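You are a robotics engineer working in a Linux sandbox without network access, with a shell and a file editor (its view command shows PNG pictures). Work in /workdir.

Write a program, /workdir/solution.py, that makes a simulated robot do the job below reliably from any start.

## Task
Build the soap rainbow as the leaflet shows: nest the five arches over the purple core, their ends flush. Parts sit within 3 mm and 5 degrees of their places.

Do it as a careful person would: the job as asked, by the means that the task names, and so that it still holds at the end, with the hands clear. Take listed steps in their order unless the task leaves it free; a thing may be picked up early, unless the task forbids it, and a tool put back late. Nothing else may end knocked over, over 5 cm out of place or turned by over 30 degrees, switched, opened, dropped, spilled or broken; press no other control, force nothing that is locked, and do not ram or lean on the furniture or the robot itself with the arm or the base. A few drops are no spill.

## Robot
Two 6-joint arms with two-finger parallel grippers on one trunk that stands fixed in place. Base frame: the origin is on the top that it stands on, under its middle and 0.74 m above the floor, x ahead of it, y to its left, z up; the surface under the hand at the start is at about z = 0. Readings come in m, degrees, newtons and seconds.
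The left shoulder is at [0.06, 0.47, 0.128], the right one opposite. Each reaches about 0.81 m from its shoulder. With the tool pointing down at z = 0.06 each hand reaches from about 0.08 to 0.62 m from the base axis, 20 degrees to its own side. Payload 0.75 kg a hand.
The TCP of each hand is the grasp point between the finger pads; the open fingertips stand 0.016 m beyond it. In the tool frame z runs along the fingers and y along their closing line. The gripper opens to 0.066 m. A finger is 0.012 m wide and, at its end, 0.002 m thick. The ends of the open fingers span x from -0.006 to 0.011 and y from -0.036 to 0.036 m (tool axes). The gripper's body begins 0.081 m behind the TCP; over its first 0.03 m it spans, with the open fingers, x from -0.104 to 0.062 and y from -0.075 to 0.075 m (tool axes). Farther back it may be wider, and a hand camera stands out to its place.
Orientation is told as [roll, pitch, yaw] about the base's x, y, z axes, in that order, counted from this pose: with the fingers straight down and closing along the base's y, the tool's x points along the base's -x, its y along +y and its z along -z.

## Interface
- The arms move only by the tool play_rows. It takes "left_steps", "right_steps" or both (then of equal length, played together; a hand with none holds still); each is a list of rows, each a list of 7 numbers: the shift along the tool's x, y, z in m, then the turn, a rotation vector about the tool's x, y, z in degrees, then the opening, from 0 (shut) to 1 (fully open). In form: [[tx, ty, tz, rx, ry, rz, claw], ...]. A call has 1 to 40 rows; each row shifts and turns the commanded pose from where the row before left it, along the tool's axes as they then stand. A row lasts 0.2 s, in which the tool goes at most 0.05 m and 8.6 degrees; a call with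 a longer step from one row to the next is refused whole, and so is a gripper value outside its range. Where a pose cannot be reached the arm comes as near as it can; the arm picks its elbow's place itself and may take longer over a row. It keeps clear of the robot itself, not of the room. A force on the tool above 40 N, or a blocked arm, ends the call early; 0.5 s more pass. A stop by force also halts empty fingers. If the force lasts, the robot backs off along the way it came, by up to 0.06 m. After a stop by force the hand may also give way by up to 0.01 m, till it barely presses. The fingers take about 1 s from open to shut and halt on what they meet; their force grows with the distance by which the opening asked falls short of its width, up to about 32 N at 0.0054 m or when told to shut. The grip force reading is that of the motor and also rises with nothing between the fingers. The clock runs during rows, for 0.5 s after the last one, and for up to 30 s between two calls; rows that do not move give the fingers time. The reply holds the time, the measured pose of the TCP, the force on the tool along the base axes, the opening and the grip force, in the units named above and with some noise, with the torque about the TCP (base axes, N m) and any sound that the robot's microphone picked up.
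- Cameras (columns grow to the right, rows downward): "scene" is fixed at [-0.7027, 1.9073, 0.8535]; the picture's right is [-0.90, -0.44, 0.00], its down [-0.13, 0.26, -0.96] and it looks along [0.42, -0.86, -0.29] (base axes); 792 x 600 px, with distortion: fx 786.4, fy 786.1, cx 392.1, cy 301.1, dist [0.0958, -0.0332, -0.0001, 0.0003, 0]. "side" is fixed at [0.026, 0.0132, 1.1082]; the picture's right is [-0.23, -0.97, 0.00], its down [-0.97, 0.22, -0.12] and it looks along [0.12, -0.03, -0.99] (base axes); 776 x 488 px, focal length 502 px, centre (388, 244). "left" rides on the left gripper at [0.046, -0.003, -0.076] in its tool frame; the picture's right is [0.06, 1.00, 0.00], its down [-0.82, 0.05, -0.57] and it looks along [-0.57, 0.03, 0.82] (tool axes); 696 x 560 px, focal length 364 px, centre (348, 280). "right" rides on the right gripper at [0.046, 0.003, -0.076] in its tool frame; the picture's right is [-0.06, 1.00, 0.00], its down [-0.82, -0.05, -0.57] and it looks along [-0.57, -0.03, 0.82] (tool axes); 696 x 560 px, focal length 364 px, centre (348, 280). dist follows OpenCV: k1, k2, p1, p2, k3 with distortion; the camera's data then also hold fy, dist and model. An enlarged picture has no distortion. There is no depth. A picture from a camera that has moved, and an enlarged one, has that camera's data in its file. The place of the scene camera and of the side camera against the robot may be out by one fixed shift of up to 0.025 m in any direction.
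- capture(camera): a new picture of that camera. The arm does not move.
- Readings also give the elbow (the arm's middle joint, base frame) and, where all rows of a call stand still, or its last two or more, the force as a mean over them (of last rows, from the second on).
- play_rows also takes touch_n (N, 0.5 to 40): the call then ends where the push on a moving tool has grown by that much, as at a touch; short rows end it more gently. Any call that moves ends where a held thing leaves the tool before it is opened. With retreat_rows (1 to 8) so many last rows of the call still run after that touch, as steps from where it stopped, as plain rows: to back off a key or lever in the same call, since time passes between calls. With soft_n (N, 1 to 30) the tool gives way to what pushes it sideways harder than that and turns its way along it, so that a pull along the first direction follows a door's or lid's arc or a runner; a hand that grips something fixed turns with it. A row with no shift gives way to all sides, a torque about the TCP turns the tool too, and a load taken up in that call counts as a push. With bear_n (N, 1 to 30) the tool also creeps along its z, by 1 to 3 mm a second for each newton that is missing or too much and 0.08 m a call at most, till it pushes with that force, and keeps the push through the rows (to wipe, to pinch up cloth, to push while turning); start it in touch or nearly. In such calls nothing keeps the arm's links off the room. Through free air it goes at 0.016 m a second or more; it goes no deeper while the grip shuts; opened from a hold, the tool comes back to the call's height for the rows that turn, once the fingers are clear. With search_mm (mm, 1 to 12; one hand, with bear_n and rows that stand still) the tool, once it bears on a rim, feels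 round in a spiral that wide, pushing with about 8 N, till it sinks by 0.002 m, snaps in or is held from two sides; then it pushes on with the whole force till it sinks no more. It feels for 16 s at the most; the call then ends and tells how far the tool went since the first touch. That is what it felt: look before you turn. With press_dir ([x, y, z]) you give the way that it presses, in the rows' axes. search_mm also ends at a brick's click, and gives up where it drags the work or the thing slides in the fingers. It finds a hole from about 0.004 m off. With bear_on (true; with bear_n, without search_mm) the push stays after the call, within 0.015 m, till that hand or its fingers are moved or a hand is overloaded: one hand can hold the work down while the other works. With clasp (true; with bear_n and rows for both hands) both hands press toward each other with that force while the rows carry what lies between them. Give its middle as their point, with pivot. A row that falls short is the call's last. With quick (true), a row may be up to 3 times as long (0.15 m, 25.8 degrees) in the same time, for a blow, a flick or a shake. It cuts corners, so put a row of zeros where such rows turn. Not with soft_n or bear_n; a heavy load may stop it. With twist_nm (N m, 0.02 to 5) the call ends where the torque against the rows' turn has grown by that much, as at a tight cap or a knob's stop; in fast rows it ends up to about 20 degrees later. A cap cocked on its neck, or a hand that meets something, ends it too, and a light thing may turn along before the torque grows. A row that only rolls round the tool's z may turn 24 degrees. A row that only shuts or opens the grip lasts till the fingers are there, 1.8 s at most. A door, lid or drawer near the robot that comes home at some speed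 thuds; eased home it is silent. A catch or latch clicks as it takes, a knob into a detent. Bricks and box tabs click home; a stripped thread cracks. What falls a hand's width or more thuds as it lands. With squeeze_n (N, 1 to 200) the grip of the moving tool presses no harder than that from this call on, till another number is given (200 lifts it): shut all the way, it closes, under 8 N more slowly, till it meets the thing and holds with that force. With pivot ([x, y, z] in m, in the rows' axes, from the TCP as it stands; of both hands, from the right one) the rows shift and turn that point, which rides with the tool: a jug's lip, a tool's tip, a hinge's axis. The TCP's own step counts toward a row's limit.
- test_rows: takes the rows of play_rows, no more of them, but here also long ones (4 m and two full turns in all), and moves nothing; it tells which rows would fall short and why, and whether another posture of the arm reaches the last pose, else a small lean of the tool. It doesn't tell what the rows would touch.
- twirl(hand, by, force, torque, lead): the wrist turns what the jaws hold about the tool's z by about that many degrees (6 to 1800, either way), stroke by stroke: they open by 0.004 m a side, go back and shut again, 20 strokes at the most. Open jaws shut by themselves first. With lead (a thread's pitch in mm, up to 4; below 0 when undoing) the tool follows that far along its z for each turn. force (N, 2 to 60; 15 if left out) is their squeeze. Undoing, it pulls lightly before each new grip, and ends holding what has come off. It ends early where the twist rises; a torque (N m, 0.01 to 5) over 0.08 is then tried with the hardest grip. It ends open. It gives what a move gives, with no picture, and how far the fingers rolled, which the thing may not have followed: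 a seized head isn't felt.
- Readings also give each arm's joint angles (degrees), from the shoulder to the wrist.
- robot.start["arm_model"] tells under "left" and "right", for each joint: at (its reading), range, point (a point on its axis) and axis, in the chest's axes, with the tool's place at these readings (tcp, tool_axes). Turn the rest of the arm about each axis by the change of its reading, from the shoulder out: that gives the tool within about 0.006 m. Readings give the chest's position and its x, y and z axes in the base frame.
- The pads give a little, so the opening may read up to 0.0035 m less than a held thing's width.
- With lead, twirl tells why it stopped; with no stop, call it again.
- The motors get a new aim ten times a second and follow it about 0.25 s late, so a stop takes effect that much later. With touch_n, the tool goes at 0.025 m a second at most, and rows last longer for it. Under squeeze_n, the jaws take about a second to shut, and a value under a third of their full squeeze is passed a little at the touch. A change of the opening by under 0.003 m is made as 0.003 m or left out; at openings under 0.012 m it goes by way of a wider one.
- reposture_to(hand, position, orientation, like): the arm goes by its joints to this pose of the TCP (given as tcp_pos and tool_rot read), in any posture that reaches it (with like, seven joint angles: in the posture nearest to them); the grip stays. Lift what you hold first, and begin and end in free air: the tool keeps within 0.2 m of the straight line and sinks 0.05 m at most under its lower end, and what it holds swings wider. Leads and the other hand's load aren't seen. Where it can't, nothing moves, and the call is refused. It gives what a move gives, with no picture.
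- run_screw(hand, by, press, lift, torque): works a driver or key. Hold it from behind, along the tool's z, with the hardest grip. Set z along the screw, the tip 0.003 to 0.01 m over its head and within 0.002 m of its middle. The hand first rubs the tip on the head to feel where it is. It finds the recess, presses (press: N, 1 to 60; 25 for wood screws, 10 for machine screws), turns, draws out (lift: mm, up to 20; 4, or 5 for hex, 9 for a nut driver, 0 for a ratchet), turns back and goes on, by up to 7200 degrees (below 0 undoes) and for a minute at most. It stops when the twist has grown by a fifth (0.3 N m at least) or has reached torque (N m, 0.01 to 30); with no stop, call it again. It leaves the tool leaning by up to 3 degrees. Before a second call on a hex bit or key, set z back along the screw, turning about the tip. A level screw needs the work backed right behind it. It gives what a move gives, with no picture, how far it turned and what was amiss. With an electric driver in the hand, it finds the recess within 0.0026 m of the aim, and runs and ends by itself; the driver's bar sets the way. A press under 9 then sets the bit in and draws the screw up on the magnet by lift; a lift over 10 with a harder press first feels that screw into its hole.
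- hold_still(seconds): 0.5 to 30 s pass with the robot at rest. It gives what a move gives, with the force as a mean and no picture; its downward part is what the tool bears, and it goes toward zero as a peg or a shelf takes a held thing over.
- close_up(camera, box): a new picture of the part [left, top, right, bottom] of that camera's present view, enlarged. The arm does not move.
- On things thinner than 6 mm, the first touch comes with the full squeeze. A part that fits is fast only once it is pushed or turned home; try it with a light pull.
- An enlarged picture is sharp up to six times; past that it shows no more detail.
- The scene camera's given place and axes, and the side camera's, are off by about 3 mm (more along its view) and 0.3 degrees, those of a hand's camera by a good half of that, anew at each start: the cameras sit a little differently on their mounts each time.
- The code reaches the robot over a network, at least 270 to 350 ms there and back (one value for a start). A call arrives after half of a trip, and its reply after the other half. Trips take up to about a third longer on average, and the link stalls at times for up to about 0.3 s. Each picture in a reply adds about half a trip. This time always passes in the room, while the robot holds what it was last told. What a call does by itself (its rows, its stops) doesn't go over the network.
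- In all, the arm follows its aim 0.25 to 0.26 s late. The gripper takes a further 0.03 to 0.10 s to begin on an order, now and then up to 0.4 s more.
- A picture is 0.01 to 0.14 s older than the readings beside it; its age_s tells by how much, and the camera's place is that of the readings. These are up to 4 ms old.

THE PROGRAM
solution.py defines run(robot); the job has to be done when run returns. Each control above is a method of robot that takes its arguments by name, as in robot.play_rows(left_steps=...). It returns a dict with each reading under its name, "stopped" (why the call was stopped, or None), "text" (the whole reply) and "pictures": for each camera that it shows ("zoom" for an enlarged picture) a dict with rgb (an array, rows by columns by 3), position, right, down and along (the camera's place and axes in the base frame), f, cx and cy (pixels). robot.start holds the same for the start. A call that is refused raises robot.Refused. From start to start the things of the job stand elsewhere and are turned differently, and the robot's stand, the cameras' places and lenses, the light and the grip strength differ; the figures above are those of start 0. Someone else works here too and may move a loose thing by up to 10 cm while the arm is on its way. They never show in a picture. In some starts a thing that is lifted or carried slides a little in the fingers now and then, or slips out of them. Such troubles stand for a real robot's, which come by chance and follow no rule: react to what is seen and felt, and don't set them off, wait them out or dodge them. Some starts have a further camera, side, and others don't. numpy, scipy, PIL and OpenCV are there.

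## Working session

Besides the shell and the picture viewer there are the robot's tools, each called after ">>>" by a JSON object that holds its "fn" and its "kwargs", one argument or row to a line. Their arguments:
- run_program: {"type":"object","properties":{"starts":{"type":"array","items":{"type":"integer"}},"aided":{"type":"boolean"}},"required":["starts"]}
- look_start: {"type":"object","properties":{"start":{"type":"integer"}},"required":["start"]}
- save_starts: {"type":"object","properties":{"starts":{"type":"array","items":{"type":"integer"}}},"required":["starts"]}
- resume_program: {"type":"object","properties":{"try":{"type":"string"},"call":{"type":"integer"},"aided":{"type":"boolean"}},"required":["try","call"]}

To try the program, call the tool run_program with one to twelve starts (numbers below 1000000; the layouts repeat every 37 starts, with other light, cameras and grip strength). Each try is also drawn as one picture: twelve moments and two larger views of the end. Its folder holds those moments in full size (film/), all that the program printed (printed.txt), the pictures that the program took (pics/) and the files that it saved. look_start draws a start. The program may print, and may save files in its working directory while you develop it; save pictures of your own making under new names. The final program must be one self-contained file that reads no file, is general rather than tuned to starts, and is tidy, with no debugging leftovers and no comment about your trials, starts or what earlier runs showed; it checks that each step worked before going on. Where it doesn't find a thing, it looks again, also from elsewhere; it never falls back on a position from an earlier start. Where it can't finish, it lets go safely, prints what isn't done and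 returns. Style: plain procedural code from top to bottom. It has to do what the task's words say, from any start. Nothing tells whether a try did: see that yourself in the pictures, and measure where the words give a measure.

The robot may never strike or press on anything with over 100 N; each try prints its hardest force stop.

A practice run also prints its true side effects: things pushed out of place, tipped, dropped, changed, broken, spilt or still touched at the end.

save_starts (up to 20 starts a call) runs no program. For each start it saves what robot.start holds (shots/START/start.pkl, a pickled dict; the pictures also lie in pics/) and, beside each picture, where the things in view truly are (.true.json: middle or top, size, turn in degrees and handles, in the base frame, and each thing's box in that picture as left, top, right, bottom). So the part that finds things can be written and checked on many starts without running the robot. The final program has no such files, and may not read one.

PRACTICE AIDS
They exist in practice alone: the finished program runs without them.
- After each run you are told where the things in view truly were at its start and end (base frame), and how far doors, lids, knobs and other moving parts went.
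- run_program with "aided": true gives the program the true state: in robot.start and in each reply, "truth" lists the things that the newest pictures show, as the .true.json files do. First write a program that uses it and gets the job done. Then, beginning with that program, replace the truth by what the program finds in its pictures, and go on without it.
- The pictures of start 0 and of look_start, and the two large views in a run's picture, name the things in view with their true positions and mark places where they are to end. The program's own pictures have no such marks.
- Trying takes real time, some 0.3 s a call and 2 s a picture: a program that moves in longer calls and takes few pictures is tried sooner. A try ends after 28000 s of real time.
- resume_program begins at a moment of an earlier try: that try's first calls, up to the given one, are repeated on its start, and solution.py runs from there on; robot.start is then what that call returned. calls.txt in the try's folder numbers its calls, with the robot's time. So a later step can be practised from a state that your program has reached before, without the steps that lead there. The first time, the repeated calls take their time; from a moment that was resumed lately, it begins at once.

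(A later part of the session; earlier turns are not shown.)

```bash
cd /workdir && cat src/p4_job.py; cat dev/wrap.py
```

```text
# ---------------------------------------------------------------- finding things

def park_left_arm(robot):
    """Take the left hand out of the right one's way."""
    arm = new_arm(robot, "left")
    for _ in range(3):
        if tool_pose(arm)[1][1] > 0.35:
            break
        glide(arm, [(leaning(0, 0, 0), np.array([0.28, 0.42, 0.25]))])
    return tool_pose(arm)[1][1] > 0.35


def survey_views(arm, x):
    """Pictures from high up, strip by strip over the table."""
    for y, lean in SURVEY:
        travel(arm, (leaning(lean, 0, 90), np.array([x, y, 0.27])))
        yield look(arm)


def turn_skew(arm, correction, mould):
    """Correct the tool's orientation; the mould, as seen from the tool, turns with it."""
    arm["skew"] = correction @ arm["skew"]
    tcp = tool_pose(arm)[1]
    return correction @ mould[0], tcp + correction @ (mould[1] - tcp)


def measure_mould(arm, mould):
    """Look at the mould from close by. That it is level gives the tilt of the tool's readings,
    and that it stays put while the hand moves along it gives their yaw."""
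    seen = []
    for along, height in ((-0.01, 0.15), (-0.04, 0.13), (0.02, 0.13)):
        mould = facing(upright(mould, CORE_HEIGHT), mould[1] - SHOULDERS["right"])
        travel(arm, (mould[0] @ DOWN, placed(mould, np.array([along, 0, height - CORE_HEIGHT]))), 0.13)
        if not seen:
            calibrate_mount(arm, look(arm))
        view = look(arm)
        cores = [pose for _, pose in sightings(view, "purple", CORE_HEIGHT)[:1]]
        fits = [fit_mould(view, upright(guess, guess[1][2]), [5, 5, 5, 0.01, 0.01, 0.01], view["fingers"], 25)
                for guess in cores + [mould]]
        mould, match = max(fits, key=lambda fit: fit[1])
        if match < 0.6:
            return None
        mould = turn_skew(arm, turn(*np.degrees(np.cross(mould[0][:, 2], [0, 0, 1]))), mould)
        seen.append((view["tool"][1], mould[1] - view["tool"][1]))
    moved, looked_moved = seen[2][0] - seen[1][0], seen[1][1] - seen[2][1]
    yaw = np.degrees(np.arcsin(np.cross(unit(looked_moved * [1, 1, 0]), unit(moved * [1, 1, 0]))[2]))
    return facing(turn_skew(arm, turn(0, 0, np.clip(yaw, -8, 8)), mould), mould[1] - SHOULDERS["right"])


def find_mould(arm):
    """Search for the purple core, and measure the mould around it."""
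    travel(arm, (leaning(0, 0, 90), np.array([0.27, SURVEY[0][0], 0.27])))
    arm["gain"] = TABLE_RGB / np.median(look(arm)["rgb"][:200, 200:500], axis=(0, 1))
    for x in (0.27, 0.22, 0.31):
        for view in survey_views(arm, x):
            for doubt, core in sightings(view, "purple", CORE_HEIGHT)[:1]:
                if doubt < 0.009 and core[1][0] < 0.36 and wrist_room("right", (DOWN, core[1])) > 0:
                    mould = measure_mould(arm, core)
                    if mould is not None:
                        return mould
    return None


def survey(arm, world, x):
    """Find the arches that are still loose, and the front edge of the leaflets."""
    best, front = {}, np.ones(CELLS)
    for view in survey_views(arm, x):
        for sheet in paper_sheets(view):
            edge = on_level(view, sheet, 0)
            edge = edge[np.linalg.norm(edge - view["tool"][1], axis=1) < 0.45]
            np.minimum.at(front, cells_of(edge)[1], edge[:, 0])
        for name in LAYERS[LAYERS.index(world["top"]) + 1:]:
            for doubt, pose in sightings(view, name, LEG):
                doubt += 0.004 * sum(other == name and np.linalg.norm(place - pose[1]) < 0.04
                                     for other, place in world["missed"])
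                if doubt < best.get(name, (0.016,))[0] and np.linalg.norm(pose[1] - SHOULDERS["right"]) < 0.74:
                    best[name] = doubt, pose
    world["leaflet"] = cv2.erode(front[None], np.ones((1, 21)))
    world["arches"].update({name: upright(pose, LEG) for name, (_, pose) in best.items()})


def inspect(arm, world, name):
    """Look from several sides for an arch that is not as expected; forget it if it is not about there."""
    place = np.r_[world["arches"].pop(name)[1][:2], 0.03]
    views = []
    for pose in choose_viewpoints(arm, world, place):
        travel(arm, pose)
        views.append(look(arm))
    arch = any_pose(views, name, place)
    if arch is None:
        world["missed"].append((name, place))
    else:
        world["arches"][name] = grounded(name, arch)


def find_again(view, name, guess):
    """The exact pose of an arch that should lie about as guessed, or None."""
    guess = levelled(guess)
    vertical = np.abs(guess[0][2]) > 0.98
    spread = np.r_[np.where(vertical, 12, [3, 1.5, 3] if vertical.any() else 6), np.where(vertical, 0.005, 0.015)]
    fits = [fit_arch(view, name, guess, guess, spread, view["fingers"])]
    patches = colour_patches(view, name)
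    for patch in sorted(patches, key=cv2.contourArea)[-2:]:
        start = fit_patch(view, name, patch, guess, spread, view["fingers"])[0]
        fits.append(fit_arch(view, name, start, (guess[0], start[1]), spread, view["fingers"]))
    fits = [(pose, match) for pose, match in fits if match > 0.6 and abs(pose[1][2] - guess[1][2]) < 0.014]
    return max(fits, key=lambda fit: fit[1])[0] if fits else None


def holding(arm):
    return arm["claw"] == 0 and opening(arm) > 0.003


def see_held(view, name, held):
    """Where the held arch now sits in the tool frame, or None if it is not seen there."""
    prior = compose(view["tool"], held)
    spread = [6, 1.5, 4, 0.005, 0.003, 0.005]
    fits = [fit_arch(view, name, prior, prior, spread, view["border"], 9)]
    if fits[0][1] < 0.75:
        for patch in sorted(colour_patches(view, name), key=cv2.contourArea)[-1:]:
            start = fit_patch(view, name, patch, prior, spread, view["fingers"])[0]
            fits += [fit_arch(view, name, start, prior, spread, view[hidden]) for hidden in ("border", "fingers")]
    pose, match = max(fits, key=lambda fit: fit[1])
    return compose(inverse(view["tool"]), pose) if match > 0.5 else None


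def see_mould(view, world, name, arch):
    """Measure the mould anew by the edges that the hand and the arches leave in view."""
    hidden = paint(view["fingers"].copy(), project(view, arch, arch_corners(name)), 3)
    paint(hidden, project(view, world["mould"], arch_corners(world["top"])), 4)
    mould, match = fit_mould(view, world["mould"], [0.5, 0.5, 0.7, 0.002, 0.003, 0.0015], hidden, 14)
    if match > 0.6:
        world["mould"] = mould
    return match > 0.6


# ---------------------------------------------------------------- handling

def let_go(arm, claw):
    """Open the fingers and draw them back along themselves."""
    set_claw(arm, claw)
    glide(arm, [backed(tool_pose(arm), 0.045)], 0.01)


def approach(arm, world, name):
    """Choose a grip and bring the open hand before it. Returns the grip and the arch as seen from there."""
    for _ in range(3):
        grip = choose_grip(arm, world, name)
        if grip is None:
            break
        arm["claw"] = grip["claw"]
        travel(arm, backed(grip["poses"][0], 0.09))
        arch = find_again(look(arm), name, world["arches"][name])
        if arch is None:
            break
        shift, twist = gap(arch, world["arches"][name])
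        world["arches"][name] = grounded(name, arch)
        room = wrist_room(arm["hand"], aim_for(arm, compose(arch, grip["pose"])))
        if np.linalg.norm(shift) < 0.02 and np.linalg.norm(twist) < 10 and room > 0.006:
            return grip, arch
    return None, None


def straddle(arm, name, grip, arch):
    """Bring the open fingers to their places on the arch, by sight. Returns its pose in the tool frame."""
    if not glide(arm, [backed(compose(arch, grip["pose"]), 0.035)], 0.012):
        return None
    for distance, slack in ((0.028, 0), (0, 1), (0, 1), (0, 1.3), (0, 1.8)):
        if not settle(arm, backed(compose(arch, grip["pose"]), distance), 0.002):
            return None
        view = look(arm)
        before, arch = arch, find_again(view, name, arch)
        if arch is None or np.linalg.norm(arch[1] - before[1]) > 0.012:
            return None
        shift, twist = gap(view["tool"], compose(arch, grip["pose"]))
        if np.all(np.abs(np.r_[shift, twist]) < slack * np.array([0.0025, 0.0025, 0.0012, 2, 3, 2.5])):
            return compose(inverse(view["tool"]), arch)
    return None


def twist_round(arm, world, name):
    """Cage the arch between the fingers, without squeezing, and turn it on the table."""
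    steps = twist_of(world["arches"][name], tool_pose(arm))
    set_claw(arm, (2 * HALF_LENGTH + 0.0015) / FULL_OPENING)
    done = glide(arm, [tool for tool, _ in steps])
    world["arches"][name] = steps[-1][1]
    return done


def carry(arm, world, name, held, pose):
    """Lift the held arch just clear of the rest, and bring the tool to the pose."""
    axes, place = tool_pose(arm)
    height = max(clear_height(arm, world, name, held, pose), place[2])
    return glide(arm, [(axes, np.r_[place[:2], height])], 0.012) and travel(arm, pose, height) and holding(arm)


def set_aside(arm, world, name, grip, held):
    """Stand the held arch on a free spot of the table."""
    choice = choose_spot(arm, world, name, grip, held)
    if choice is None or not carry(arm, world, name, held, shifted(choice["poses"][0], [0, 0, 0.018])):
        return False
    held = see_held(look(arm), name, held) or held
    pose = compose(choice["spot"], inverse(held))
    if not (settle(arm, shifted(pose, [0, 0, 0.01]), 0.003) and shake_to(arm, shifted(pose, [0, 0, -0.002]), 1.0)):
        return False
    world["arches"][name] = choice["spot"]
    return True


def is_seated(arch, mould):
    shift, twist = gap(facing(arch, mould[0][:, 0]), mould)
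    return np.all(np.abs(shift) < [0.0024, 0.0018, 0.0016]) and np.all(np.abs(twist) < [2, 5, 3])


def nest(arm, world, name, held):
    """Lower the held arch over the rainbow and ease it into the pocket, correcting by sight."""
    held = facing(held, [-1, 0, 0])
    height, presses = RADIUS[world["top"]] + LEG + 0.008, 0
    if not carry(arm, world, name, held, compose(shifted(world["mould"], [0, 0, height + 0.005]), inverse(held))):
        return False
    for tried in range(16):
        pose = compose(shifted(world["mould"], [0, 0, height]), inverse(held))
        if not (settle(arm, pose, 0.0015) if height > 0 else shake_to(arm, pose, 1.3)) or not holding(arm):
            return False
        view = look(arm)
        held = see_held(view, name, held)
        if held is None:
            return False
        arch = compose(view["tool"], held)
        see_mould(view, world, name, arch)
        shift, twist = gap(arch, world["mould"])
        print("   nest %s h %.1f" % (name, height * 1e3), np.round(shift * 1e3, 1), np.round(twist, 1))
        slack = 1 + 0.1 * tried
        if height < 0:
            presses += 1
            if is_seated(arch, world["mould"]) or presses == 3:
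                world["arches"][name] = arch
                return True
            height = 0.016
        elif height > 0.016:
            height = 0.016
        elif np.all(np.abs(np.r_[shift[:2], twist]) < slack * np.array([0.002, 0.0007, 1, 3, 0.8])):
            height = -0.002
    return False


def put_down(arm, world, name, held):
    """Lower an arch that is still in the hand onto whatever is under it."""
    points = placed(compose(tool_pose(arm), held), arch_corners(name))
    drop = (points[:, 2] - height_maps(world, name)[-1][cells_of(points)]).min()
    glide(arm, [shifted(tool_pose(arm), [0, 0, -max(drop, 0)])], 0.006)


def move_arch(arm, world, name):
    """Take an arch one step on: into the mould if the grip allows, else to where a better one can be had."""
    grip, arch = approach(arm, world, name)
    if grip is None:
        return False
    held = straddle(arm, name, grip, arch)
    done = False
    if held is not None and grip["use"] == "twist":
        done = twist_round(arm, world, name)
    elif held is not None and set_claw(arm, 0.0) and holding(arm):
        held = see_held(look(arm), name, held)
        if held is not None:
            done = grip["use"] == "nest" and nest(arm, world, name, held)
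            if not done and holding(arm):
                done = set_aside(arm, world, name, grip, held)
            if not done:
                world["arches"][name] = compose(tool_pose(arm), held)
            if not done and holding(arm):
                put_down(arm, world, name, held)
    let_go(arm, grip["claw"])
    return done


def check_seat(arm, world, name):
    """Look, with the hand clear, whether an arch sits in its place."""
    pose = backed(compose(world["mould"], end_grip(name, 0, 0, 0)["pose"]), 0.045)
    arm["claw"] = 1.0
    if opening(arm) < 0.06 or np.linalg.norm(gap(tool_pose(arm), pose)[0]) > 0.02:
        travel(arm, pose)
    view = look(arm)
    arch = find_again(view, name, world["mould"])
    if arch is None or not see_mould(view, world, name, arch):
        return False
    world["arches"][name] = arch
    print("   left %s" % name, np.round(gap(arch, world["mould"])[0] * 1e3, 1), np.round(gap(arch, world["mould"])[1], 1))
    return is_seated(arch, world["mould"])


def add_layer(arm, world, name):
    """Bring one arch to its place, starting over from what is seen whenever a step fails."""
    surveys = 0
    for _ in range(16):
        if name not in world["arches"]:
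            survey(arm, world, (0.27, 0.22, 0.31)[surveys % 3])
            surveys += 1
        elif np.linalg.norm(world["arches"][name][1] - world["mould"][1]) < 0.008 and check_seat(arm, world, name):
            del world["arches"][name]
            world["top"] = name
            return True
        elif not move_arch(arm, world, name):
            print("The", name, "arch is not where it should be; looking for it.")
            arm["claw"] = 1.0
            inspect(arm, world, name)
    return False


def run(robot):
    if not park_left_arm(robot):
        print("Not done: the left arm could not be moved out of the way.")
        return
    arm = new_arm(robot, "right")
    world = {"mould": find_mould(arm), "top": "purple", "arches": {}, "missed": []}
    if world["mould"] is None:
        print("Not done: the mould was not found.")
        return
    for name in LAYERS[1:]:
        if not add_layer(arm, world, name):
            print("Not done:", ", ".join(LAYERS[LAYERS.index(name):]), "not nested.")
            break
    else:
        print("The rainbow is built.")
    travel(arm, (leaning(0, 0, 45), np.array([0.28, -0.35, 0.22])))

# ---- development wrapper
import pickle as _pk, builtins as _b, time as _t, traceback as _tb
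_LOG=[]; _out=open('dev.txt','w'); _PIC=[0]
def print(*a):
    _b.print(len(_LOG),*a,file=_out,flush=True)
    if not str(a[0]).startswith('  '): _b.print(len(_LOG),*a)
class _Proxy:
    def __init__(s,r): s._r=r; s.start=r.start; s.Refused=r.Refused
    def __getattr__(s,k):
        f=getattr(s._r,k)
        def g(**kw):
            r=f(**kw); d={a:b for a,b in r.items() if a!='pictures'}; d['call']=k; d['kw']=kw
            d['cams']={c:{a:b for a,b in p.items() if a!='rgb'} for c,p in r.get('pictures',{}).items()}
            _LOG.append(d); return r
        return g
def _hook(name,after):
    f=globals()[name]
    def g(*a,**k):
        r=f(*a,**k); after(r,*a,**k); return r
    globals()[name]=g
def _truth(name):
    for d in _LOG[::-1]:
        if d['call']=='capture':
            for t in d.get('truth',[]):
                if name+' soap' in t['name']: return t['centre'],t['yaw'],t['tilt']
            return None
def _r(x,k=1,n=1): return np.round(np.array(x)*k,n).tolist()
def _onlook(v,arm): _LOG[-1]['arm']={k:(x.copy() if hasattr(x,'copy') else x) for k,x in arm.items() if k in('skew','gain','mount','mount_error','sag')}; _LOG[-1]['opening']=v['opening']
_hook('look',_onlook)
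_hook('find_mould',lambda m,arm:print('  mould',m and _r(m[1],1e3),m and _r(degrees_of(m[0])),'skew',_r(degrees_of(arm['skew'])),'mount',_r(arm['mount_error'],1e3)))
def _ang(R):
    up=R[2]; return 'yaw%.0f up%s'%(np.degrees(np.arctan2(R[1,0],R[0,0])),_r(up,1,2))
_hook('survey',lambda r,arm,w,x:print('  survey',{k:_r(p[1][:2],1e3,0) for k,p in w['arches'].items()},'leaflet',_r(w['leaflet'][0,160:400:40],1e3,0)))
_hook('choose_grip',lambda c,arm,w,n:print('  grip',n,c and (c['use'],round(float(c['cost'])),'lean',_r(lean_of(arm['hand'],c['poses'][0])[0],1,0),'d',_r(-c['pose'][0][:,2],1,2),'close',_r(c['pose'][0][:,1],1,1),round(c['claw'],2))))
_hook('choose_spot',lambda c,arm,w,n,g,h:print('  spot',n,c and (round(float(c['cost'])),_r(c['spot'][1],1e3,0),_ang(c['spot'][0]),_r(lean_of(arm['hand'],c['poses'][0])[0],1,0))))
def _mid(n,p): return _r(placed(p,np.array([0,0,(RADIUS[n]-LEG)/2])),1e3,0)
_hook('find_again',lambda p,v,n,g:print('  again',n,p and (_mid(n,p),_ang(p[0])),_truth(n)))
_hook('any_pose',lambda p,v,n,g:print('  any',n,p and (_mid(n,p),_ang(p[0])),_truth(n)))
_hook('see_held',lambda p,v,n,h:print('  held',n,p and (_r(gap(p,h)[0],1e3),_r(gap(p,h)[1])),v['opening'],_truth(n)))
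_run=run
def run(robot):
    t=_t.process_time()
    try: _run(_Proxy(robot))
    except Exception: print(_tb.format_exc())
    finally: _pk.dump(({a:b for a,b in robot.start.items() if a!='pictures'},_LOG),open('log.pkl','wb')); print('  cpu',_t.process_time()-t)
```

```bash
cd /workdir && for s in 2 4; do echo == $s; cat runs/014_start$s/dev.txt | cut -c1-150 | grep -v "   nest\|  held" ; done
```

```text
== 2
11   mould [237.6, -195.7, 26.5] [-0.0, 0.0, 90.3] skew [-1.0, 1.4, 3.1] mount [0.8, 0.6, -1.0]
25   survey {'blue': [376.0, -356.0], 'green': [112.0, -316.0], 'red': [268.0, -1.0], 'yellow': [88.0, -106.0], 'orange': [253.0, -407.0]} leaflet [50
26   grip blue ('nest', 1, 'lean', [0.0, 0.0, 39.0], 'd', [-0.0, -0.0, 1.0], 'close', [0.0, 1.0, 0.0], 1.0)
28   again blue ([376.0, -356.0, 12.0], 'yaw39 up[0.04, 0.01, 1.0]') ([0.374, -0.357, 0.013], -141.0, 0)
31   again blue ([374.0, -357.0, 14.0], 'yaw39 up[0.01, -0.02, 1.0]') ([0.374, -0.357, 0.013], -141.0, 0)
33   again blue ([374.0, -356.0, 14.0], 'yaw39 up[0.01, -0.03, 1.0]') ([0.374, -0.357, 0.013], -141.0, 0)
47   again blue ([237.0, -196.0, 32.0], 'yaw91 up[0.02, -0.0, 1.0]') ([0.239, -0.2, 0.033], -90.0, 0)
47    left blue [-0.2  0.6 -0.1] [-0.2 -1.   0.4]
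48   grip green ('move', 42, 'lean', [-8.0, 6.0, 101.0], 'd', [0.12, -0.14, 0.98], 'close', [0.0, 1.0, 0.1], 1.0)
50   again green ([112.0, -313.0, 13.0], 'yaw102 up[-0.0, -0.02, 1.0]') ([0.113, -0.316, 0.017], -78.0, 0)
53   again green ([150.0, -272.0, 13.0], 'yaw103 up[-0.0, -0.01, 1.0]') ([0.151, -0.277, 0.017], -77.0, 0)
55 The green arch is not where it should be; looking for it.
64   any green ([151.0, -280.0, 11.0], 'yaw-75 up[-0.76, 0.02, 0.65]') ([0.151, -0.277, 0.017], -77.0, 0)
65   grip green ('move', 72, 'lean', [5.0, 9.0, 105.0], 'd', [-0.66, 0.14, 0.74], 'close', [-0.1, -1.0, 0.1], 1.0)
67   again green None ([0.151, -0.277, 0.017], -77.0, 0)
67 The green arch is not where it should be; looking for it.
76   any green ([151.0, -278.0, 12.0], 'yaw104 up[-0.04, -0.0, 1.0]') ([0.151, -0.277, 0.017], -77.0, 0)
77   grip green ('nest', 11, 'lean', [-0.0, -0.0, 104.0], 'd', [-0.0, -0.0, 1.0], 'close', [0.0, 1.0, 0.0], 0.85)
79   again green ([148.0, -274.0, 14.0], 'yaw104 up[0.02, 0.0, 1.0]') ([0.151, -0.277, 0.017], -77.0, 0)
82   again green ([148.0, -274.0, 15.0], 'yaw104 up[0.04, -0.0, 1.0]') ([0.151, -0.277, 0.017], -77.0, 0)
84   again green ([148.0, -274.0, 16.0], 'yaw104 up[0.06, 0.01, 1.0]') ([0.151, -0.277, 0.017], -77.0, 0)
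101   again green ([237.0, -196.0, 35.0], 'yaw90 up[0.02, 0.0, 1.0]') ([0.24, -0.2, 0.037], -91.0, 0)
101    left green [0.1 0.3 0.1] [-0.1 -1.1 -0.4]
102   grip yellow ('twist', 90, 'lean', [8.0, 18.0, 67.0], 'd', [-0.0, -0.34, 0.94], 'close', [0.0, 0.9, 0.3], 1.0)
104   again yellow ([88.0, -107.0, 18.0], 'yaw67 up[-0.02, -0.01, 1.0]') ([0.091, -0.11, 0.02], -113.0, 0)
108   again yellow ([89.0, -107.0, 18.0], 'yaw67 up[-0.02, -0.01, 1.0]') ([0.091, -0.11, 0.02], -113.0, 0)
110   again yellow ([90.0, -107.0, 18.0], 'yaw67 up[-0.03, -0.01, 1.0]') ([0.091, -0.11, 0.02], -113.0, 0)
115   grip yellow ('move', 40, 'lean', [7.0, 20.0, -20.0], 'd', [0.36, -0.0, 0.93], 'close', [0.0, 1.0, 0.0], 1.0)
117   again yellow ([83.0, -110.0, 18.0], 'yaw-16 up[-0.0, -0.02, 1.0]') ([0.085, -0.112, 0.02], 164.0, 0)
120   again yellow ([84.0, -109.0, 17.0], 'yaw-16 up[-0.01, -0.02, 1.0]') ([0.085, -0.112, 0.02], 164.0, 0)
122   again yellow ([85.0, -109.0, 17.0], 'yaw-16 up[-0.01, -0.03, 1.0]') ([0.085, -0.112, 0.02], 164.0, 0)
125   spot yellow (4, [180.0, -56.0, 8.0], 'yaw-30 up[0.0, 0.0, 1.0]', [11.0, 18.0, -30.0])
134   grip yellow ('nest', 0, 'lean', [0.0, 0.0, -30.0], 'd', [-0.0, -0.0, 1.0], 'close', [0.0, 1.0, 0.0], 1.0)
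136   again yellow ([178.0, -53.0, 18.0], 'yaw-30 up[-0.01, -0.0, 1.0]') ([0.181, -0.057, 0.02], 150.0, 0)
139   again yellow ([179.0, -53.0, 18.0], 'yaw-30 up[-0.01, -0.01, 1.0]') ([0.181, -0.057, 0.02], 150.0, 0)
141   again yellow ([179.0, -54.0, 18.0], 'yaw-30 up[-0.01, -0.01, 1.0]') ([0.181, -0.057, 0.02], 150.0, 0)
155   again yellow ([237.0, -196.0, 39.0], 'yaw90 up[0.02, -0.0, 1.0]') ([0.24, -0.2, 0.04], -90.0, 0)
155    left yellow [ 0.1 -0.1  0.4] [-0.2 -0.6  0.1]
156   grip orange ('nest', 1, 'lean', [0.0, 0.0, 20.0], 'd', [-0.0, -0.0, 1.0], 'close', [0.0, 1.0, 0.0], 1.0)
158   again orange ([251.0, -405.0, 25.0], 'yaw20 up[0.0, -0.02, 1.0]') ([0.251, -0.405, 0.024], -160.0, 0)
162   again orange ([251.0, -404.0, 24.0], 'yaw20 up[0.0, -0.01, 1.0]') ([0.251, -0.405, 0.024], -160.0, 0)
164   again orange ([251.0, -404.0, 24.0], 'yaw20 up[-0.01, -0.01, 1.0]') ([0.251, -0.405, 0.024], -160.0, 0)
168 move cut short: stopped in row 9 (right hand): the held thing left the tool; the commanded pose is now the measured one
170 The orange arch is not where it should be; looking for it.
179   any orange ([240.0, -300.0, 35.0], 'yaw-122 up[-0.41, 0.01, 0.91]') ([0.24, -0.302, 0.035], -122.0, 20)
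180   grip orange ('move', 36, 'lean', [8.0, -6.0, 58.0], 'd', [-0.24, 0.0, 0.97], 'close', [-0.0, -1.0, 0.0], 1.0)
182   again orange ([238.0, -300.0, 36.0], 'yaw-122 up[-0.42, 0.02, 0.91]') ([0.24, -0.302, 0.035], -122.0, 20)
186   again orange ([238.0, -300.0, 36.0], 'yaw-122 up[-0.43, 0.01, 0.9]') ([0.24, -0.302, 0.035], -122.0, 20)
188   again orange ([238.0, -300.0, 36.0], 'yaw-122 up[-0.4, -0.0, 0.92]') ([0.24, -0.302, 0.035], -122.0, 20)
190   again orange ([238.0, -300.0, 36.0], 'yaw-122 up[-0.4, 0.0, 0.92]') ([0.24, -0.302, 0.035], -122.0, 20)
193   spot orange (2, [240.0, -336.0, 8.0], 'yaw-150 up[0.0, 0.0, 1.0]', [-6.0, 11.0, 30.0])
201   grip orange ('nest', 0, 'lean', [0.0, 0.0, 30.0], 'd', [-0.0, -0.0, 1.0], 'close', [-0.0, -1.0, 0.0], 1.0)
203   again orange ([241.0, -335.0, 24.0], 'yaw-150 up[-0.0, 0.01, 1.0]') ([0.241, -0.337, 0.024], -150.0, 0)
206   again orange ([241.0, -335.0, 24.0], 'yaw-150 up[-0.01, 0.01, 1.0]') ([0.241, -0.337, 0.024], -150.0, 0)
208   again orange ([241.0, -334.0, 24.0], 'yaw-150 up[0.01, 0.01, 1.0]') ([0.241, -0.337, 0.024], -150.0, 0)
225   again orange ([236.0, -198.0, 43.0], 'yaw90 up[-0.01, 0.0, 1.0]') ([0.239, -0.202, 0.044], -90.0, 0)
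225    left orange [-1.7  0.9  0.6] [ 0.1  0.6 -0.1]
226   grip red ('nest', 1, 'lean', [0.0, 0.0, 145.0], 'd', [-0.0, -0.0, 1.0], 'close', [0.0, 1.0, 0.0], 1.0)
228   again red ([266.0, -1.0, 24.0], 'yaw145 up[-0.02, 0.01, 1.0]') ([0.27, -0.006, 0.027], 145.0, 0)
232   again red ([266.0, -2.0, 24.0], 'yaw145 up[-0.01, 0.0, 1.0]') ([0.27, -0.006, 0.027], 145.0, 0)
234   again red ([267.0, -2.0, 24.0], 'yaw145 up[-0.02, 0.01, 1.0]') ([0.27, -0.006, 0.027], 145.0, 0)
242 move cut short: stopped in row 10 (right hand): the held thing left the tool; the commanded pose is now the measured one
243   spot red (3, [340.0, -196.0, 8.0], 'yaw90 up[0.0, 0.0, 1.0]', [2.0, -0.0, 90.0])
247 The red arch is not where it should be; looking for it.
256   any red None ([0.239, -0.201, 0.047], 90.0, 0)
270   survey {'red': [238.0, -191.0]} leaflet [507.0, 486.0, 465.0, 443.0, 427.0, 423.0]
271   grip red ('nest', 14, 'lean', [0.0, 0.0, 89.0], 'd', [-0.0, -0.0, 1.0], 'close', [0.0, 1.0, 0.0], 1.0)
273   again red None ([0.239, -0.201, 0.047], 90.0, 0)
273 The red arch is not where it should be; looking for it.
282   any red ([236.0, -203.0, 44.0], 'yaw89 up[-0.04, 0.01, 1.0]') ([0.239, -0.201, 0.047], 90.0, 0)
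284   again red ([236.0, -197.0, 46.0], 'yaw90 up[-0.0, -0.0, 1.0]') ([0.239, -0.201, 0.047], 90.0, 0)
284    left red [-1.4  0.4  0.4] [-0.   0.  -0.1]
284 The rainbow is built.
285   cpu 24.939816536
== 4
12   mould [237.4, -97.6, 27.2] [0.0, 0.0, 90.2] skew [-1.9, 0.2, -1.8] mount [-0.2, -0.8, -1.7]
26   survey {'blue': [358.0, -219.0], 'green': [183.0, 60.0], 'orange': [285.0, -332.0], 'red': [294.0, 88.0], 'yellow': [86.0, -135.0]} leaflet [1000
27   grip blue ('nest', 1, 'lean', [0.0, 0.0, 5.0], 'd', [-0.0, -0.0, 1.0], 'close', [0.0, 1.0, 0.0], 1.0)
29   again blue ([357.0, -219.0, 12.0], 'yaw5 up[0.05, -0.0, 1.0]') ([0.357, -0.22, 0.013], -175.0, 0)
33   again blue ([357.0, -218.0, 13.0], 'yaw5 up[0.05, -0.01, 1.0]') ([0.357, -0.22, 0.013], -175.0, 0)
36   again blue ([356.0, -218.0, 13.0], 'yaw5 up[0.05, -0.03, 1.0]') ([0.357, -0.22, 0.013], -175.0, 0)
57   again blue ([238.0, -98.0, 33.0], 'yaw90 up[0.01, -0.0, 1.0]') ([0.24, -0.101, 0.033], -90.0, 0)
57    left blue [ 0.8 -0.3  0. ] [-0.1 -0.7 -0.1]
58   grip green ('move', 31, 'lean', [2.0, 4.0, 63.0], 'd', [-0.0, -0.07, 1.0], 'close', [0.0, 1.0, 0.1], 1.0)
60   again green ([180.0, 61.0, 15.0], 'yaw63 up[0.05, 0.02, 1.0]') ([0.184, 0.059, 0.017], -118.0, 0)
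64   again green ([181.0, 62.0, 17.0], 'yaw63 up[0.01, -0.0, 1.0]') ([0.184, 0.059, 0.017], -118.0, 0)
66   again green ([181.0, 63.0, 17.0], 'yaw63 up[0.01, 0.0, 1.0]') ([0.184, 0.059, 0.017], -118.0, 0)
69   again green ([181.0, 62.0, 17.0], 'yaw63 up[0.02, 0.01, 1.0]') ([0.184, 0.059, 0.017], -118.0, 0)
72   again green ([181.0, 63.0, 17.0], 'yaw63 up[0.0, 0.0, 1.0]') ([0.184, 0.059, 0.017], -118.0, 0)
75   spot green (5, [340.0, 1.0, 8.0], 'yaw60 up[0.0, 0.0, 1.0]', [3.0, 3.0, 60.0])
83   grip green ('nest', 0, 'lean', [0.0, 0.0, 60.0], 'd', [-0.0, -0.0, 1.0], 'close', [0.0, 1.0, 0.0], 1.0)
85   again green ([341.0, 1.0, 17.0], 'yaw60 up[0.04, -0.0, 1.0]') ([0.342, -0.001, 0.017], -120.0, 0)
89   again green ([340.0, 1.0, 16.0], 'yaw60 up[0.03, -0.01, 1.0]') ([0.342, -0.001, 0.017], -120.0, 0)
92   again green ([340.0, 1.0, 16.0], 'yaw60 up[0.02, -0.01, 1.0]') ([0.342, -0.001, 0.017], -120.0, 0)
94   again green ([340.0, 1.0, 17.0], 'yaw60 up[0.03, -0.01, 1.0]') ([0.342, -0.001, 0.017], -120.0, 0)
109   again green ([238.0, -99.0, 36.0], 'yaw90 up[-0.0, 0.0, 1.0]') ([0.24, -0.102, 0.037], -90.0, 0)
109    left green [-0.1 -0.8  0.3] [ 0.3 -0.   0.1]
110   grip yellow ('twist', 90, 'lean', [1.0, 20.0, 86.0], 'd', [-0.0, -0.34, 0.94], 'close', [0.0, 0.9, 0.3], 1.0)
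112   again yellow ([86.0, -129.0, 20.0], 'yaw85 up[-0.02, -0.01, 1.0]') ([0.088, -0.133, 0.02], -94.0, 0)
116   again yellow ([86.0, -129.0, 20.0], 'yaw85 up[-0.02, -0.01, 1.0]') ([0.088, -0.133, 0.02], -94.0, 0)
118   again yellow ([86.0, -129.0, 20.0], 'yaw85 up[-0.03, -0.01, 1.0]') ([0.088, -0.133, 0.02], -94.0, 0)
120   again yellow ([87.0, -129.0, 20.0], 'yaw85 up[-0.03, -0.01, 1.0]') ([0.088, -0.133, 0.02], -94.0, 0)
125   grip yellow ('move', 40, 'lean', [0.0, 21.0, -1.0], 'd', [0.36, -0.0, 0.93], 'close', [0.0, 1.0, 0.0], 1.0)
127   again yellow ([73.0, -129.0, 20.0], 'yaw9 up[-0.01, 0.0, 1.0]') ([0.075, -0.134, 0.02], -171.0, 0)
131   again yellow ([72.0, -129.0, 20.0], 'yaw9 up[0.0, 0.0, 1.0]') ([0.075, -0.134, 0.02], -171.0, 0)
133   again yellow ([73.0, -130.0, 19.0], 'yaw9 up[-0.01, -0.0, 1.0]') ([0.075, -0.134, 0.02], -171.0, 0)
136   spot yellow (4, [160.0, -239.0, 8.0], 'yaw0 up[0.0, 0.0, 1.0]', [-0.0, 20.0, 0.0])
145   grip yellow ('nest', 0, 'lean', [0.0, 0.0, 0.0], 'd', [-0.0, -0.0, 1.0], 'close', [0.0, 1.0, 0.0], 1.0)
147   again yellow ([158.0, -239.0, 21.0], 'yaw1 up[0.01, -0.01, 1.0]') ([0.16, -0.242, 0.02], -179.0, 0)
150   again yellow ([157.0, -238.0, 20.0], 'yaw1 up[0.0, -0.01, 1.0]') ([0.16, -0.242, 0.02], -179.0, 0)
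152   again yellow ([158.0, -238.0, 20.0], 'yaw1 up[-0.0, -0.01, 1.0]') ([0.16, -0.242, 0.02], -179.0, 0)
166   again yellow ([236.0, -101.0, 40.0], 'yaw90 up[0.02, 0.0, 1.0]') ([0.239, -0.102, 0.04], -90.0, 0)
166    left yellow [-1.2  0.6  0.5] [ 0.1 -1.3  0. ]
167   grip orange ('nest', 0, 'lean', [0.0, 0.0, 101.0], 'd', [-0.0, -0.0, 1.0], 'close', [0.0, 1.0, 0.0], 1.0)
169   again orange ([284.0, -328.0, 24.0], 'yaw101 up[-0.02, -0.01, 1.0]') ([0.283, -0.328, 0.024], -79.0, 0)
173   again orange None ([0.2, -0.335, 0.024], -81.0, 0)
175 The orange arch is not where it should be; looking for it.
184   any orange ([201.0, -333.0, 17.0], 'yaw98 up[0.03, -0.0, 1.0]') ([0.2, -0.335, 0.024], -81.0, 0)
185   grip orange ('nest', 6, 'lean', [-7.0, -1.0, 98.0], 'd', [0.12, -0.0, 0.99], 'close', [0.0, 1.0, 0.0], 1.0)
187   again orange ([198.0, -334.0, 24.0], 'yaw99 up[-0.0, 0.0, 1.0]') ([0.2, -0.335, 0.024], -81.0, 0)
190   again orange ([199.0, -333.0, 24.0], 'yaw99 up[0.01, 0.0, 1.0]') ([0.2, -0.335, 0.024], -81.0, 0)
192   again orange ([199.0, -333.0, 24.0], 'yaw99 up[-0.0, 0.0, 1.0]') ([0.2, -0.335, 0.024], -81.0, 0)
194   again orange ([199.0, -333.0, 24.0], 'yaw99 up[0.01, 0.0, 1.0]') ([0.2, -0.335, 0.024], -81.0, 0)
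216   again orange ([235.0, -99.0, 43.0], 'yaw90 up[-0.0, 0.01, 1.0]') ([0.239, -0.101, 0.044], -90.0, 0)
216    left orange [-0.5  0.4  0.5] [ 0.3 -0.3  0. ]
217   grip red ('move', 47, 'lean', [3.0, -21.0, 177.0], 'd', [-0.36, -0.07, 0.93], 'close', [0.0, -1.0, -0.1], 1.0)
219   again red ([289.0, 88.0, 26.0], 'yaw-3 up[-0.0, -0.03, 1.0]') ([0.291, 0.088, 0.027], 176.0, 0)
223   again red ([288.0, 89.0, 27.0], 'yaw-3 up[0.0, -0.03, 1.0]') ([0.291, 0.088, 0.027], 176.0, 0)
225   again red ([288.0, 90.0, 27.0], 'yaw-3 up[0.0, -0.03, 1.0]') ([0.291, 0.088, 0.027], 176.0, 0)
228   spot red (4, [360.0, -18.0, 8.0], 'yaw0 up[0.0, 0.0, 1.0]', [4.0, -21.0, 180.0])
237   grip red ('nest', 0, 'lean', [0.0, 0.0, 180.0], 'd', [-0.0, -0.0, 1.0], 'close', [-0.0, -1.0, 0.0], 1.0)
239   again red ([364.0, -20.0, 27.0], 'yaw0 up[-0.0, -0.01, 1.0]') ([0.364, -0.021, 0.027], -180.0, 0)
244   again red ([364.0, -19.0, 27.0], 'yaw0 up[-0.0, -0.01, 1.0]') ([0.364, -0.021, 0.027], -180.0, 0)
248   again red ([363.0, -19.0, 27.0], 'yaw0 up[0.01, -0.02, 1.0]') ([0.364, -0.021, 0.027], -180.0, 0)
266   again red ([237.0, -100.0, 47.0], 'yaw90 up[-0.02, -0.0, 1.0]') ([0.239, -0.102, 0.047], 90.0, 0)
266    left red [-1.5 -0.1  0.6] [0.  0.7 0.1]
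266 The rainbow is built.
267   cpu 20.904432342
```

View /workdir/start0/pics/000_side.png

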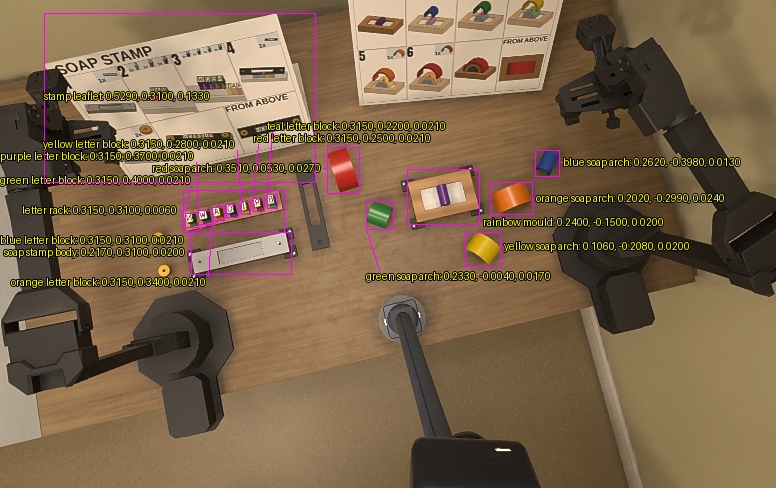

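```bash
cd /workdir && for s in 7 21; do echo == $s; cat runs/014_start$s/dev.txt | cut -c1-130 | grep -v "   nest\|  held\|again" ; done; echo; grep -h "   nest\|  held" runs/014_start20/dev.txt | head -50 | cut -c1-130
```

```text
== 7
12   mould [236.1, -98.2, 26.6] [-0.0, 0.0, 89.8] skew [-1.9, -0.2, -0.4] mount [4.1, 0.1, -2.6]
26   survey {'blue': [92.0, 0.0], 'green': [101.0, 124.0], 'yellow': [356.0, -99.0], 'orange': [361.0, -314.0], 'red': [121.0, -11
27   grip blue ('move', 66, 'lean', [27.0, 23.0, 119.0], 'd', [-0.57, -0.14, 0.81], 'close', [-0.1, 1.0, 0.1], 1.0)
38   spot blue (3, [200.0, 42.0, 8.0], 'yaw120 up[0.0, 0.0, 1.0]', [28.0, 21.0, 120.0])
47   grip blue ('nest', 0, 'lean', [0.0, 0.0, 120.0], 'd', [-0.0, -0.0, 1.0], 'close', [0.0, 1.0, 0.0], 1.0)
75    left blue [-0.3 -0.4  0.1] [-0.1 -1.3 -0.1]
76   grip green ('move', 76, 'lean', [37.0, 25.0, 124.0], 'd', [-0.0, -0.71, 0.71], 'close', [-1.0, 0.0, 0.0], 1.0)
85 The green arch is not where it should be; looking for it.
94   any green ([97.0, 27.0, 16.0], 'yaw36 up[-0.06, 0.03, 1.0]') ([0.101, 0.023, 0.017], -142.0, 0)
95   grip green ('move', 63, 'lean', [-13.0, 33.0, 213.0], 'd', [0.57, -0.14, 0.81], 'close', [-0.1, -1.0, -0.1], 1.0)
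109   spot green (5, [200.0, 61.0, 8.0], 'yaw-30 up[0.0, 0.0, 1.0]', [23.0, 27.0, 152.0])
118   grip green ('nest', 0, 'lean', [0.0, 0.0, 150.0], 'd', [-0.0, -0.0, 1.0], 'close', [-0.0, -1.0, 0.0], 1.0)
137 move cut short: stopped in row 13 (right hand): the held thing left the tool; the commanded pose is now the measured one
139 The green arch is not where it should be; looking for it.
148   any green ([237.0, -100.0, 38.0], 'yaw91 up[0.09, -0.11, 0.99]') ([0.242, -0.101, 0.039], 90.0, 7)
150    left green [-0.5 -2.8  2.9] [-6.5 -0.3 -0.4]
151   grip green ('nest', 4, 'lean', [1.0, -7.0, 89.0], 'd', [-0.0, -0.0, 1.0], 'close', [0.0, 1.0, 0.0], 1.0)
172    left green [ 0.  -0.7  0.3] [0.6 0.5 0.4]
173   grip yellow ('nest', 0, 'lean', [0.0, 0.0, 77.0], 'd', [-0.0, -0.0, 1.0], 'close', [0.0, 1.0, 0.0], 1.0)
199    left yellow [-1.   0.8  0.4] [ 0.2 -0.   0.1]
200   grip orange ('nest', 0, 'lean', [0.0, 0.0, 64.0], 'd', [-0.0, -0.0, 1.0], 'close', [0.0, 1.0, 0.0], 1.0)
233    left orange [-1.8  0.3  0.8] [0.1 1.1 0.1]
234   grip red ('move', 40, 'lean', [-16.0, 14.0, 48.0], 'd', [0.36, -0.0, 0.93], 'close', [0.0, 1.0, 0.0], 1.0)
244   spot red (5, [160.0, -259.0, 8.0], 'yaw60 up[0.0, 0.0, 1.0]', [-18.0, 11.0, 60.0])
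252   grip red ('nest', 0, 'lean', [0.0, 0.0, 60.0], 'd', [-0.0, -0.0, 1.0], 'close', [0.0, 1.0, 0.0], 1.0)
276    left red [-1.6 -0.1  0.6] [ 0.1  0.4 -0.1]
276 The rainbow is built.
277   cpu 20.740512563
== 21
12   mould [239.2, -97.3, 28.1] [-0.0, 0.0, 89.8] skew [-1.2, -0.6, 0.7] mount [-0.2, 1.5, 0.7]
26   survey {'blue': [176.0, -265.0], 'green': [209.0, 39.0], 'yellow': [107.0, 29.0], 'orange': [305.0, -264.0], 'red': [337.0, 8
27   grip blue ('nest', 1, 'lean', [0.0, 0.0, 134.0], 'd', [-0.0, -0.0, 1.0], 'close', [0.0, 1.0, 0.0], 1.0)
63    left blue [-1.3 -0.8  0.2] [ 0.1 -2.   0.1]
64   grip green ('nest', 1, 'lean', [0.0, 0.0, 149.0], 'd', [-0.0, -0.0, 1.0], 'close', [0.0, 1.0, 0.0], 1.0)
104    left green [-0.8 -0.7  0.1] [ 0.4 -1.2 -0.2]
105   grip yellow ('twist', 96, 'lean', [0.0, 24.0, 90.0], 'd', [-0.0, -0.41, 0.91], 'close', [0.0, 0.9, 0.4], 1.0)
118   grip yellow ('move', 45, 'lean', [-1.0, 28.0, 3.0], 'd', [0.47, -0.0, 0.88], 'close', [0.0, 1.0, 0.0], 1.0)
128   spot yellow (4, [200.0, 42.0, 8.0], 'yaw-30 up[0.0, 0.0, 1.0]', [14.0, 24.0, -30.0])
136   grip yellow ('nest', 0, 'lean', [0.0, 0.0, -30.0], 'd', [-0.0, -0.0, 1.0], 'close', [0.0, 1.0, 0.0], 1.0)
165    left yellow [ 0.6 -0.2  0.4] [ 0.1 -0.2  0.3]
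166   grip orange ('nest', 0, 'lean', [0.0, 0.0, 82.0], 'd', [-0.0, -0.0, 1.0], 'close', [0.0, 1.0, 0.0], 1.0)
195    left orange [-0.2  0.2  0.3] [-0.   1.2 -0.1]
196   grip red ('twist', 95, 'lean', [11.0, -18.0, 162.0], 'd', [-0.23, -0.28, 0.93], 'close', [0.1, -1.0, -0.3], 1.0)
209   grip red ('move', 40, 'lean', [10.0, -19.0, 207.0], 'd', [-0.36, 0.0, 0.93], 'close', [-0.0, -1.0, 0.0], 1.0)
219   spot red (4, [360.0, -19.0, 8.0], 'yaw0 up[0.0, 0.0, 1.0]', [0.0, -21.0, 180.0])
227   grip red ('nest', 0, 'lean', [0.0, 0.0, 180.0], 'd', [-0.0, -0.0, 1.0], 'close', [-0.0, -1.0, 0.0], 1.0)
252    left red [-1.1 -0.   0.6] [0.4 0.6 0.1]
252 The rainbow is built.
253   cpu 16.730478733

39   held blue ([1.8, 0.5, 0.2], [-0.4, -0.1, 0.2]) 0.0352 ([0.071, -0.086, 0.013], -89.0, 0)
43   held blue ([-0.0, -0.2, 0.0], [0.2, -0.1, -0.1]) 0.0352 ([0.16, -0.219, 0.034], -89.0, 1)
58   held blue ([-0.1, 1.1, -0.1], [-0.2, 0.2, 0.3]) 0.0446 ([0.159, -0.221, 0.013], -89.0, 0)
63   held blue ([-0.0, 0.0, 0.1], [-0.0, 0.6, -0.0]) 0.0446 ([0.241, -0.1, 0.06], -90.0, 1)
63    nest blue h 27.0 [-1.4 -1.4 26.9] [-0.1  0.4  0.2]
65   held blue ([0.1, -0.0, -0.1], [-0.1, 0.4, -0.1]) 0.0446 ([0.239, -0.099, 0.049], -90.0, 1)
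65    nest blue h 16.0 [-0.5  1.  15.8] [0.5 0.4 0.2]
67   held blue ([0.0, 0.0, -0.0], [0.2, 0.6, 0.1]) 0.0446 ([0.241, -0.097, 0.049], -90.0, 0)
67    nest blue h 16.0 [ 2.1 -1.2 16.4] [-0.1  0.4 -0. ]
69   held blue ([0.0, -0.0, -0.0], [-0.2, -0.2, -0.0]) 0.0446 ([0.239, -0.097, 0.05], -90.0, 1)
69    nest blue h 16.0 [ 1.3  0.6 16.5] [ 0.1 -0.3 -0.1]
71   held blue ([-2.1, 0.1, 0.9], [0.4, 2.1, 0.3]) 0.0446 ([0.241, -0.099, 0.035], -90.0, 7)
71    nest blue h -2.0 [-0.6 -0.9  2.2] [0.4 1.8 0.4]
73   held blue ([0.1, -0.1, -0.1], [-0.3, 1.4, -0.1]) 0.0446 ([0.241, -0.097, 0.048], -90.0, 5)
73    nest blue h 16.0 [ 0.4 -1.3 15.1] [-0.2  1.4 -0.3]
75   held blue ([0.0, -0.0, -0.0], [-0.0, 0.9, -0.0]) 0.0446 ([0.241, -0.097, 0.048], -90.0, 4)
75    nest blue h 16.0 [ 0.9 -0.6 15.5] [-0.   0.9  0. ]
77   held blue ([-2.6, 0.1, 1.1], [0.4, 1.0, 0.4]) 0.0446 ([0.241, -0.097, 0.037], -90.0, 13)
77    nest blue h -2.0 [-0.  -0.9  3.7] [0.2 0.6 0.4]
79   held blue ([0.1, -0.2, -0.1], [-0.6, -1.4, -0.4]) 0.0446 ([0.24, -0.096, 0.049], -90.0, 12)
79    nest blue h 16.0 [ 1.8 -0.6 15.7] [-0.  -1.6 -0.2]
81   held blue ([-1.7, -0.6, 2.7], [-2.0, -2.1, 2.0]) 0.0448 ([0.244, -0.095, 0.042], -90.0, 20)
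81    nest blue h -2.0 [ 2.9 -4.3  9.2] [-2.8 -2.9  1.9]
93   held blue ([-0.7, -0.0, -0.2], [1.0, 0.1, 0.2]) 0.0446 ([0.241, -0.101, 0.035], -90.0, 6)
97   held blue ([-0.1, 0.1, 0.1], [0.5, 2.8, 0.5]) 0.0446 ([0.241, -0.098, 0.06], -90.0, 2)
97    nest blue h 27.0 [ 0.5 -0.5 27.3] [0.2 2.8 0.4]
99   held blue ([-0.1, -0.2, -0.2], [-0.7, -0.2, -0.6]) 0.0446 ([0.242, -0.099, 0.049], -91.0, 1)
99    nest blue h 16.0 [ 0.9 -0.9 16. ] [-0.6 -0.2 -0.6]
102   held blue ([-0.0, -0.0, 0.0], [0.0, -0.2, 0.0]) 0.0446 ([0.242, -0.099, 0.049], -90.0, 0)
102    nest blue h 16.0 [ 0.6 -0.8 15.7] [ 0.  -0.1  0.1]
104   held blue ([-2.2, -0.2, 1.4], [-0.8, 2.2, 0.3]) 0.0446 ([0.243, -0.099, 0.039], -90.0, 8)
104    nest blue h -2.0 [ 0.1 -2.2  6.4] [-1.3  1.5  0.3]
106   held blue ([0.2, -0.1, -0.1], [-0.2, 1.3, -0.1]) 0.0446 ([0.241, -0.099, 0.049], -90.0, 6)
106    nest blue h 16.0 [ 0.1  0.4 15.8] [-0.1  1.4 -0.3]
108   held blue ([-2.8, 0.1, 1.3], [0.5, 0.8, 0.3]) 0.0446 ([0.241, -0.097, 0.037], -90.0, 15)
108    nest blue h -2.0 [0.2 0.3 4.1] [0.2 0.2 0.3]
110   held blue ([0.0, 0.1, -0.0], [0.6, 0.0, 0.5]) 0.0446 ([0.241, -0.096, 0.048], -90.0, 14)
110    nest blue h 16.0 [ 1.8 -0.3 15.5] [ 0.4 -0.   0.8]
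112   held blue ([-1.7, -0.7, 2.4], [-2.7, -7.3, 0.4]) 0.0446 ([0.244, -0.094, 0.042], -91.0, 22)
112    nest blue h -2.0 [ 3.4 -3.   9.7] [-3.3 -8.4  0.3]
124   held blue ([-0.3, -1.9, -0.3], [-0.5, 0.8, -0.1]) 0.0446 ([0.246, -0.101, 0.036], -90.0, 7)
128   held blue ([-0.0, 0.1, 0.2], [0.3, 1.9, 0.2]) 0.0446 ([0.243, -0.099, 0.06], -90.0, 1)
128    nest blue h 27.0 [ 0.  -1.7 27.1] [0.1 1.9 0.2]
130   held blue ([0.0, -0.0, -0.1], [-0.1, -0.6, -0.2]) 0.0446 ([0.242, -0.098, 0.048], -90.0, 1)
130    nest blue h 16.0 [ 2.  -0.6 14.9] [-0.2 -0.6 -0.3]
132   held blue ([-3.1, 0.2, 1.2], [0.9, 2.7, 0.3]) 0.0446 ([0.241, -0.099, 0.036], -90.0, 10)
132    nest blue h -2.0 [-0.2 -0.3  3. ] [0.9 2.2 0.6]
134   held blue ([0.1, -0.1, -0.1], [-0.3, 1.6, -0.1]) 0.0446 ([0.241, -0.099, 0.049], -90.0, 8)
134    nest blue h 16.0 [-0.2  0.1 16.2] [-0.3  1.4 -0.5]
136   held blue ([-3.2, 0.2, 1.7], [0.4, -1.4, 0.2]) 0.0446 ([0.242, -0.097, 0.038], -90.0, 19)
```

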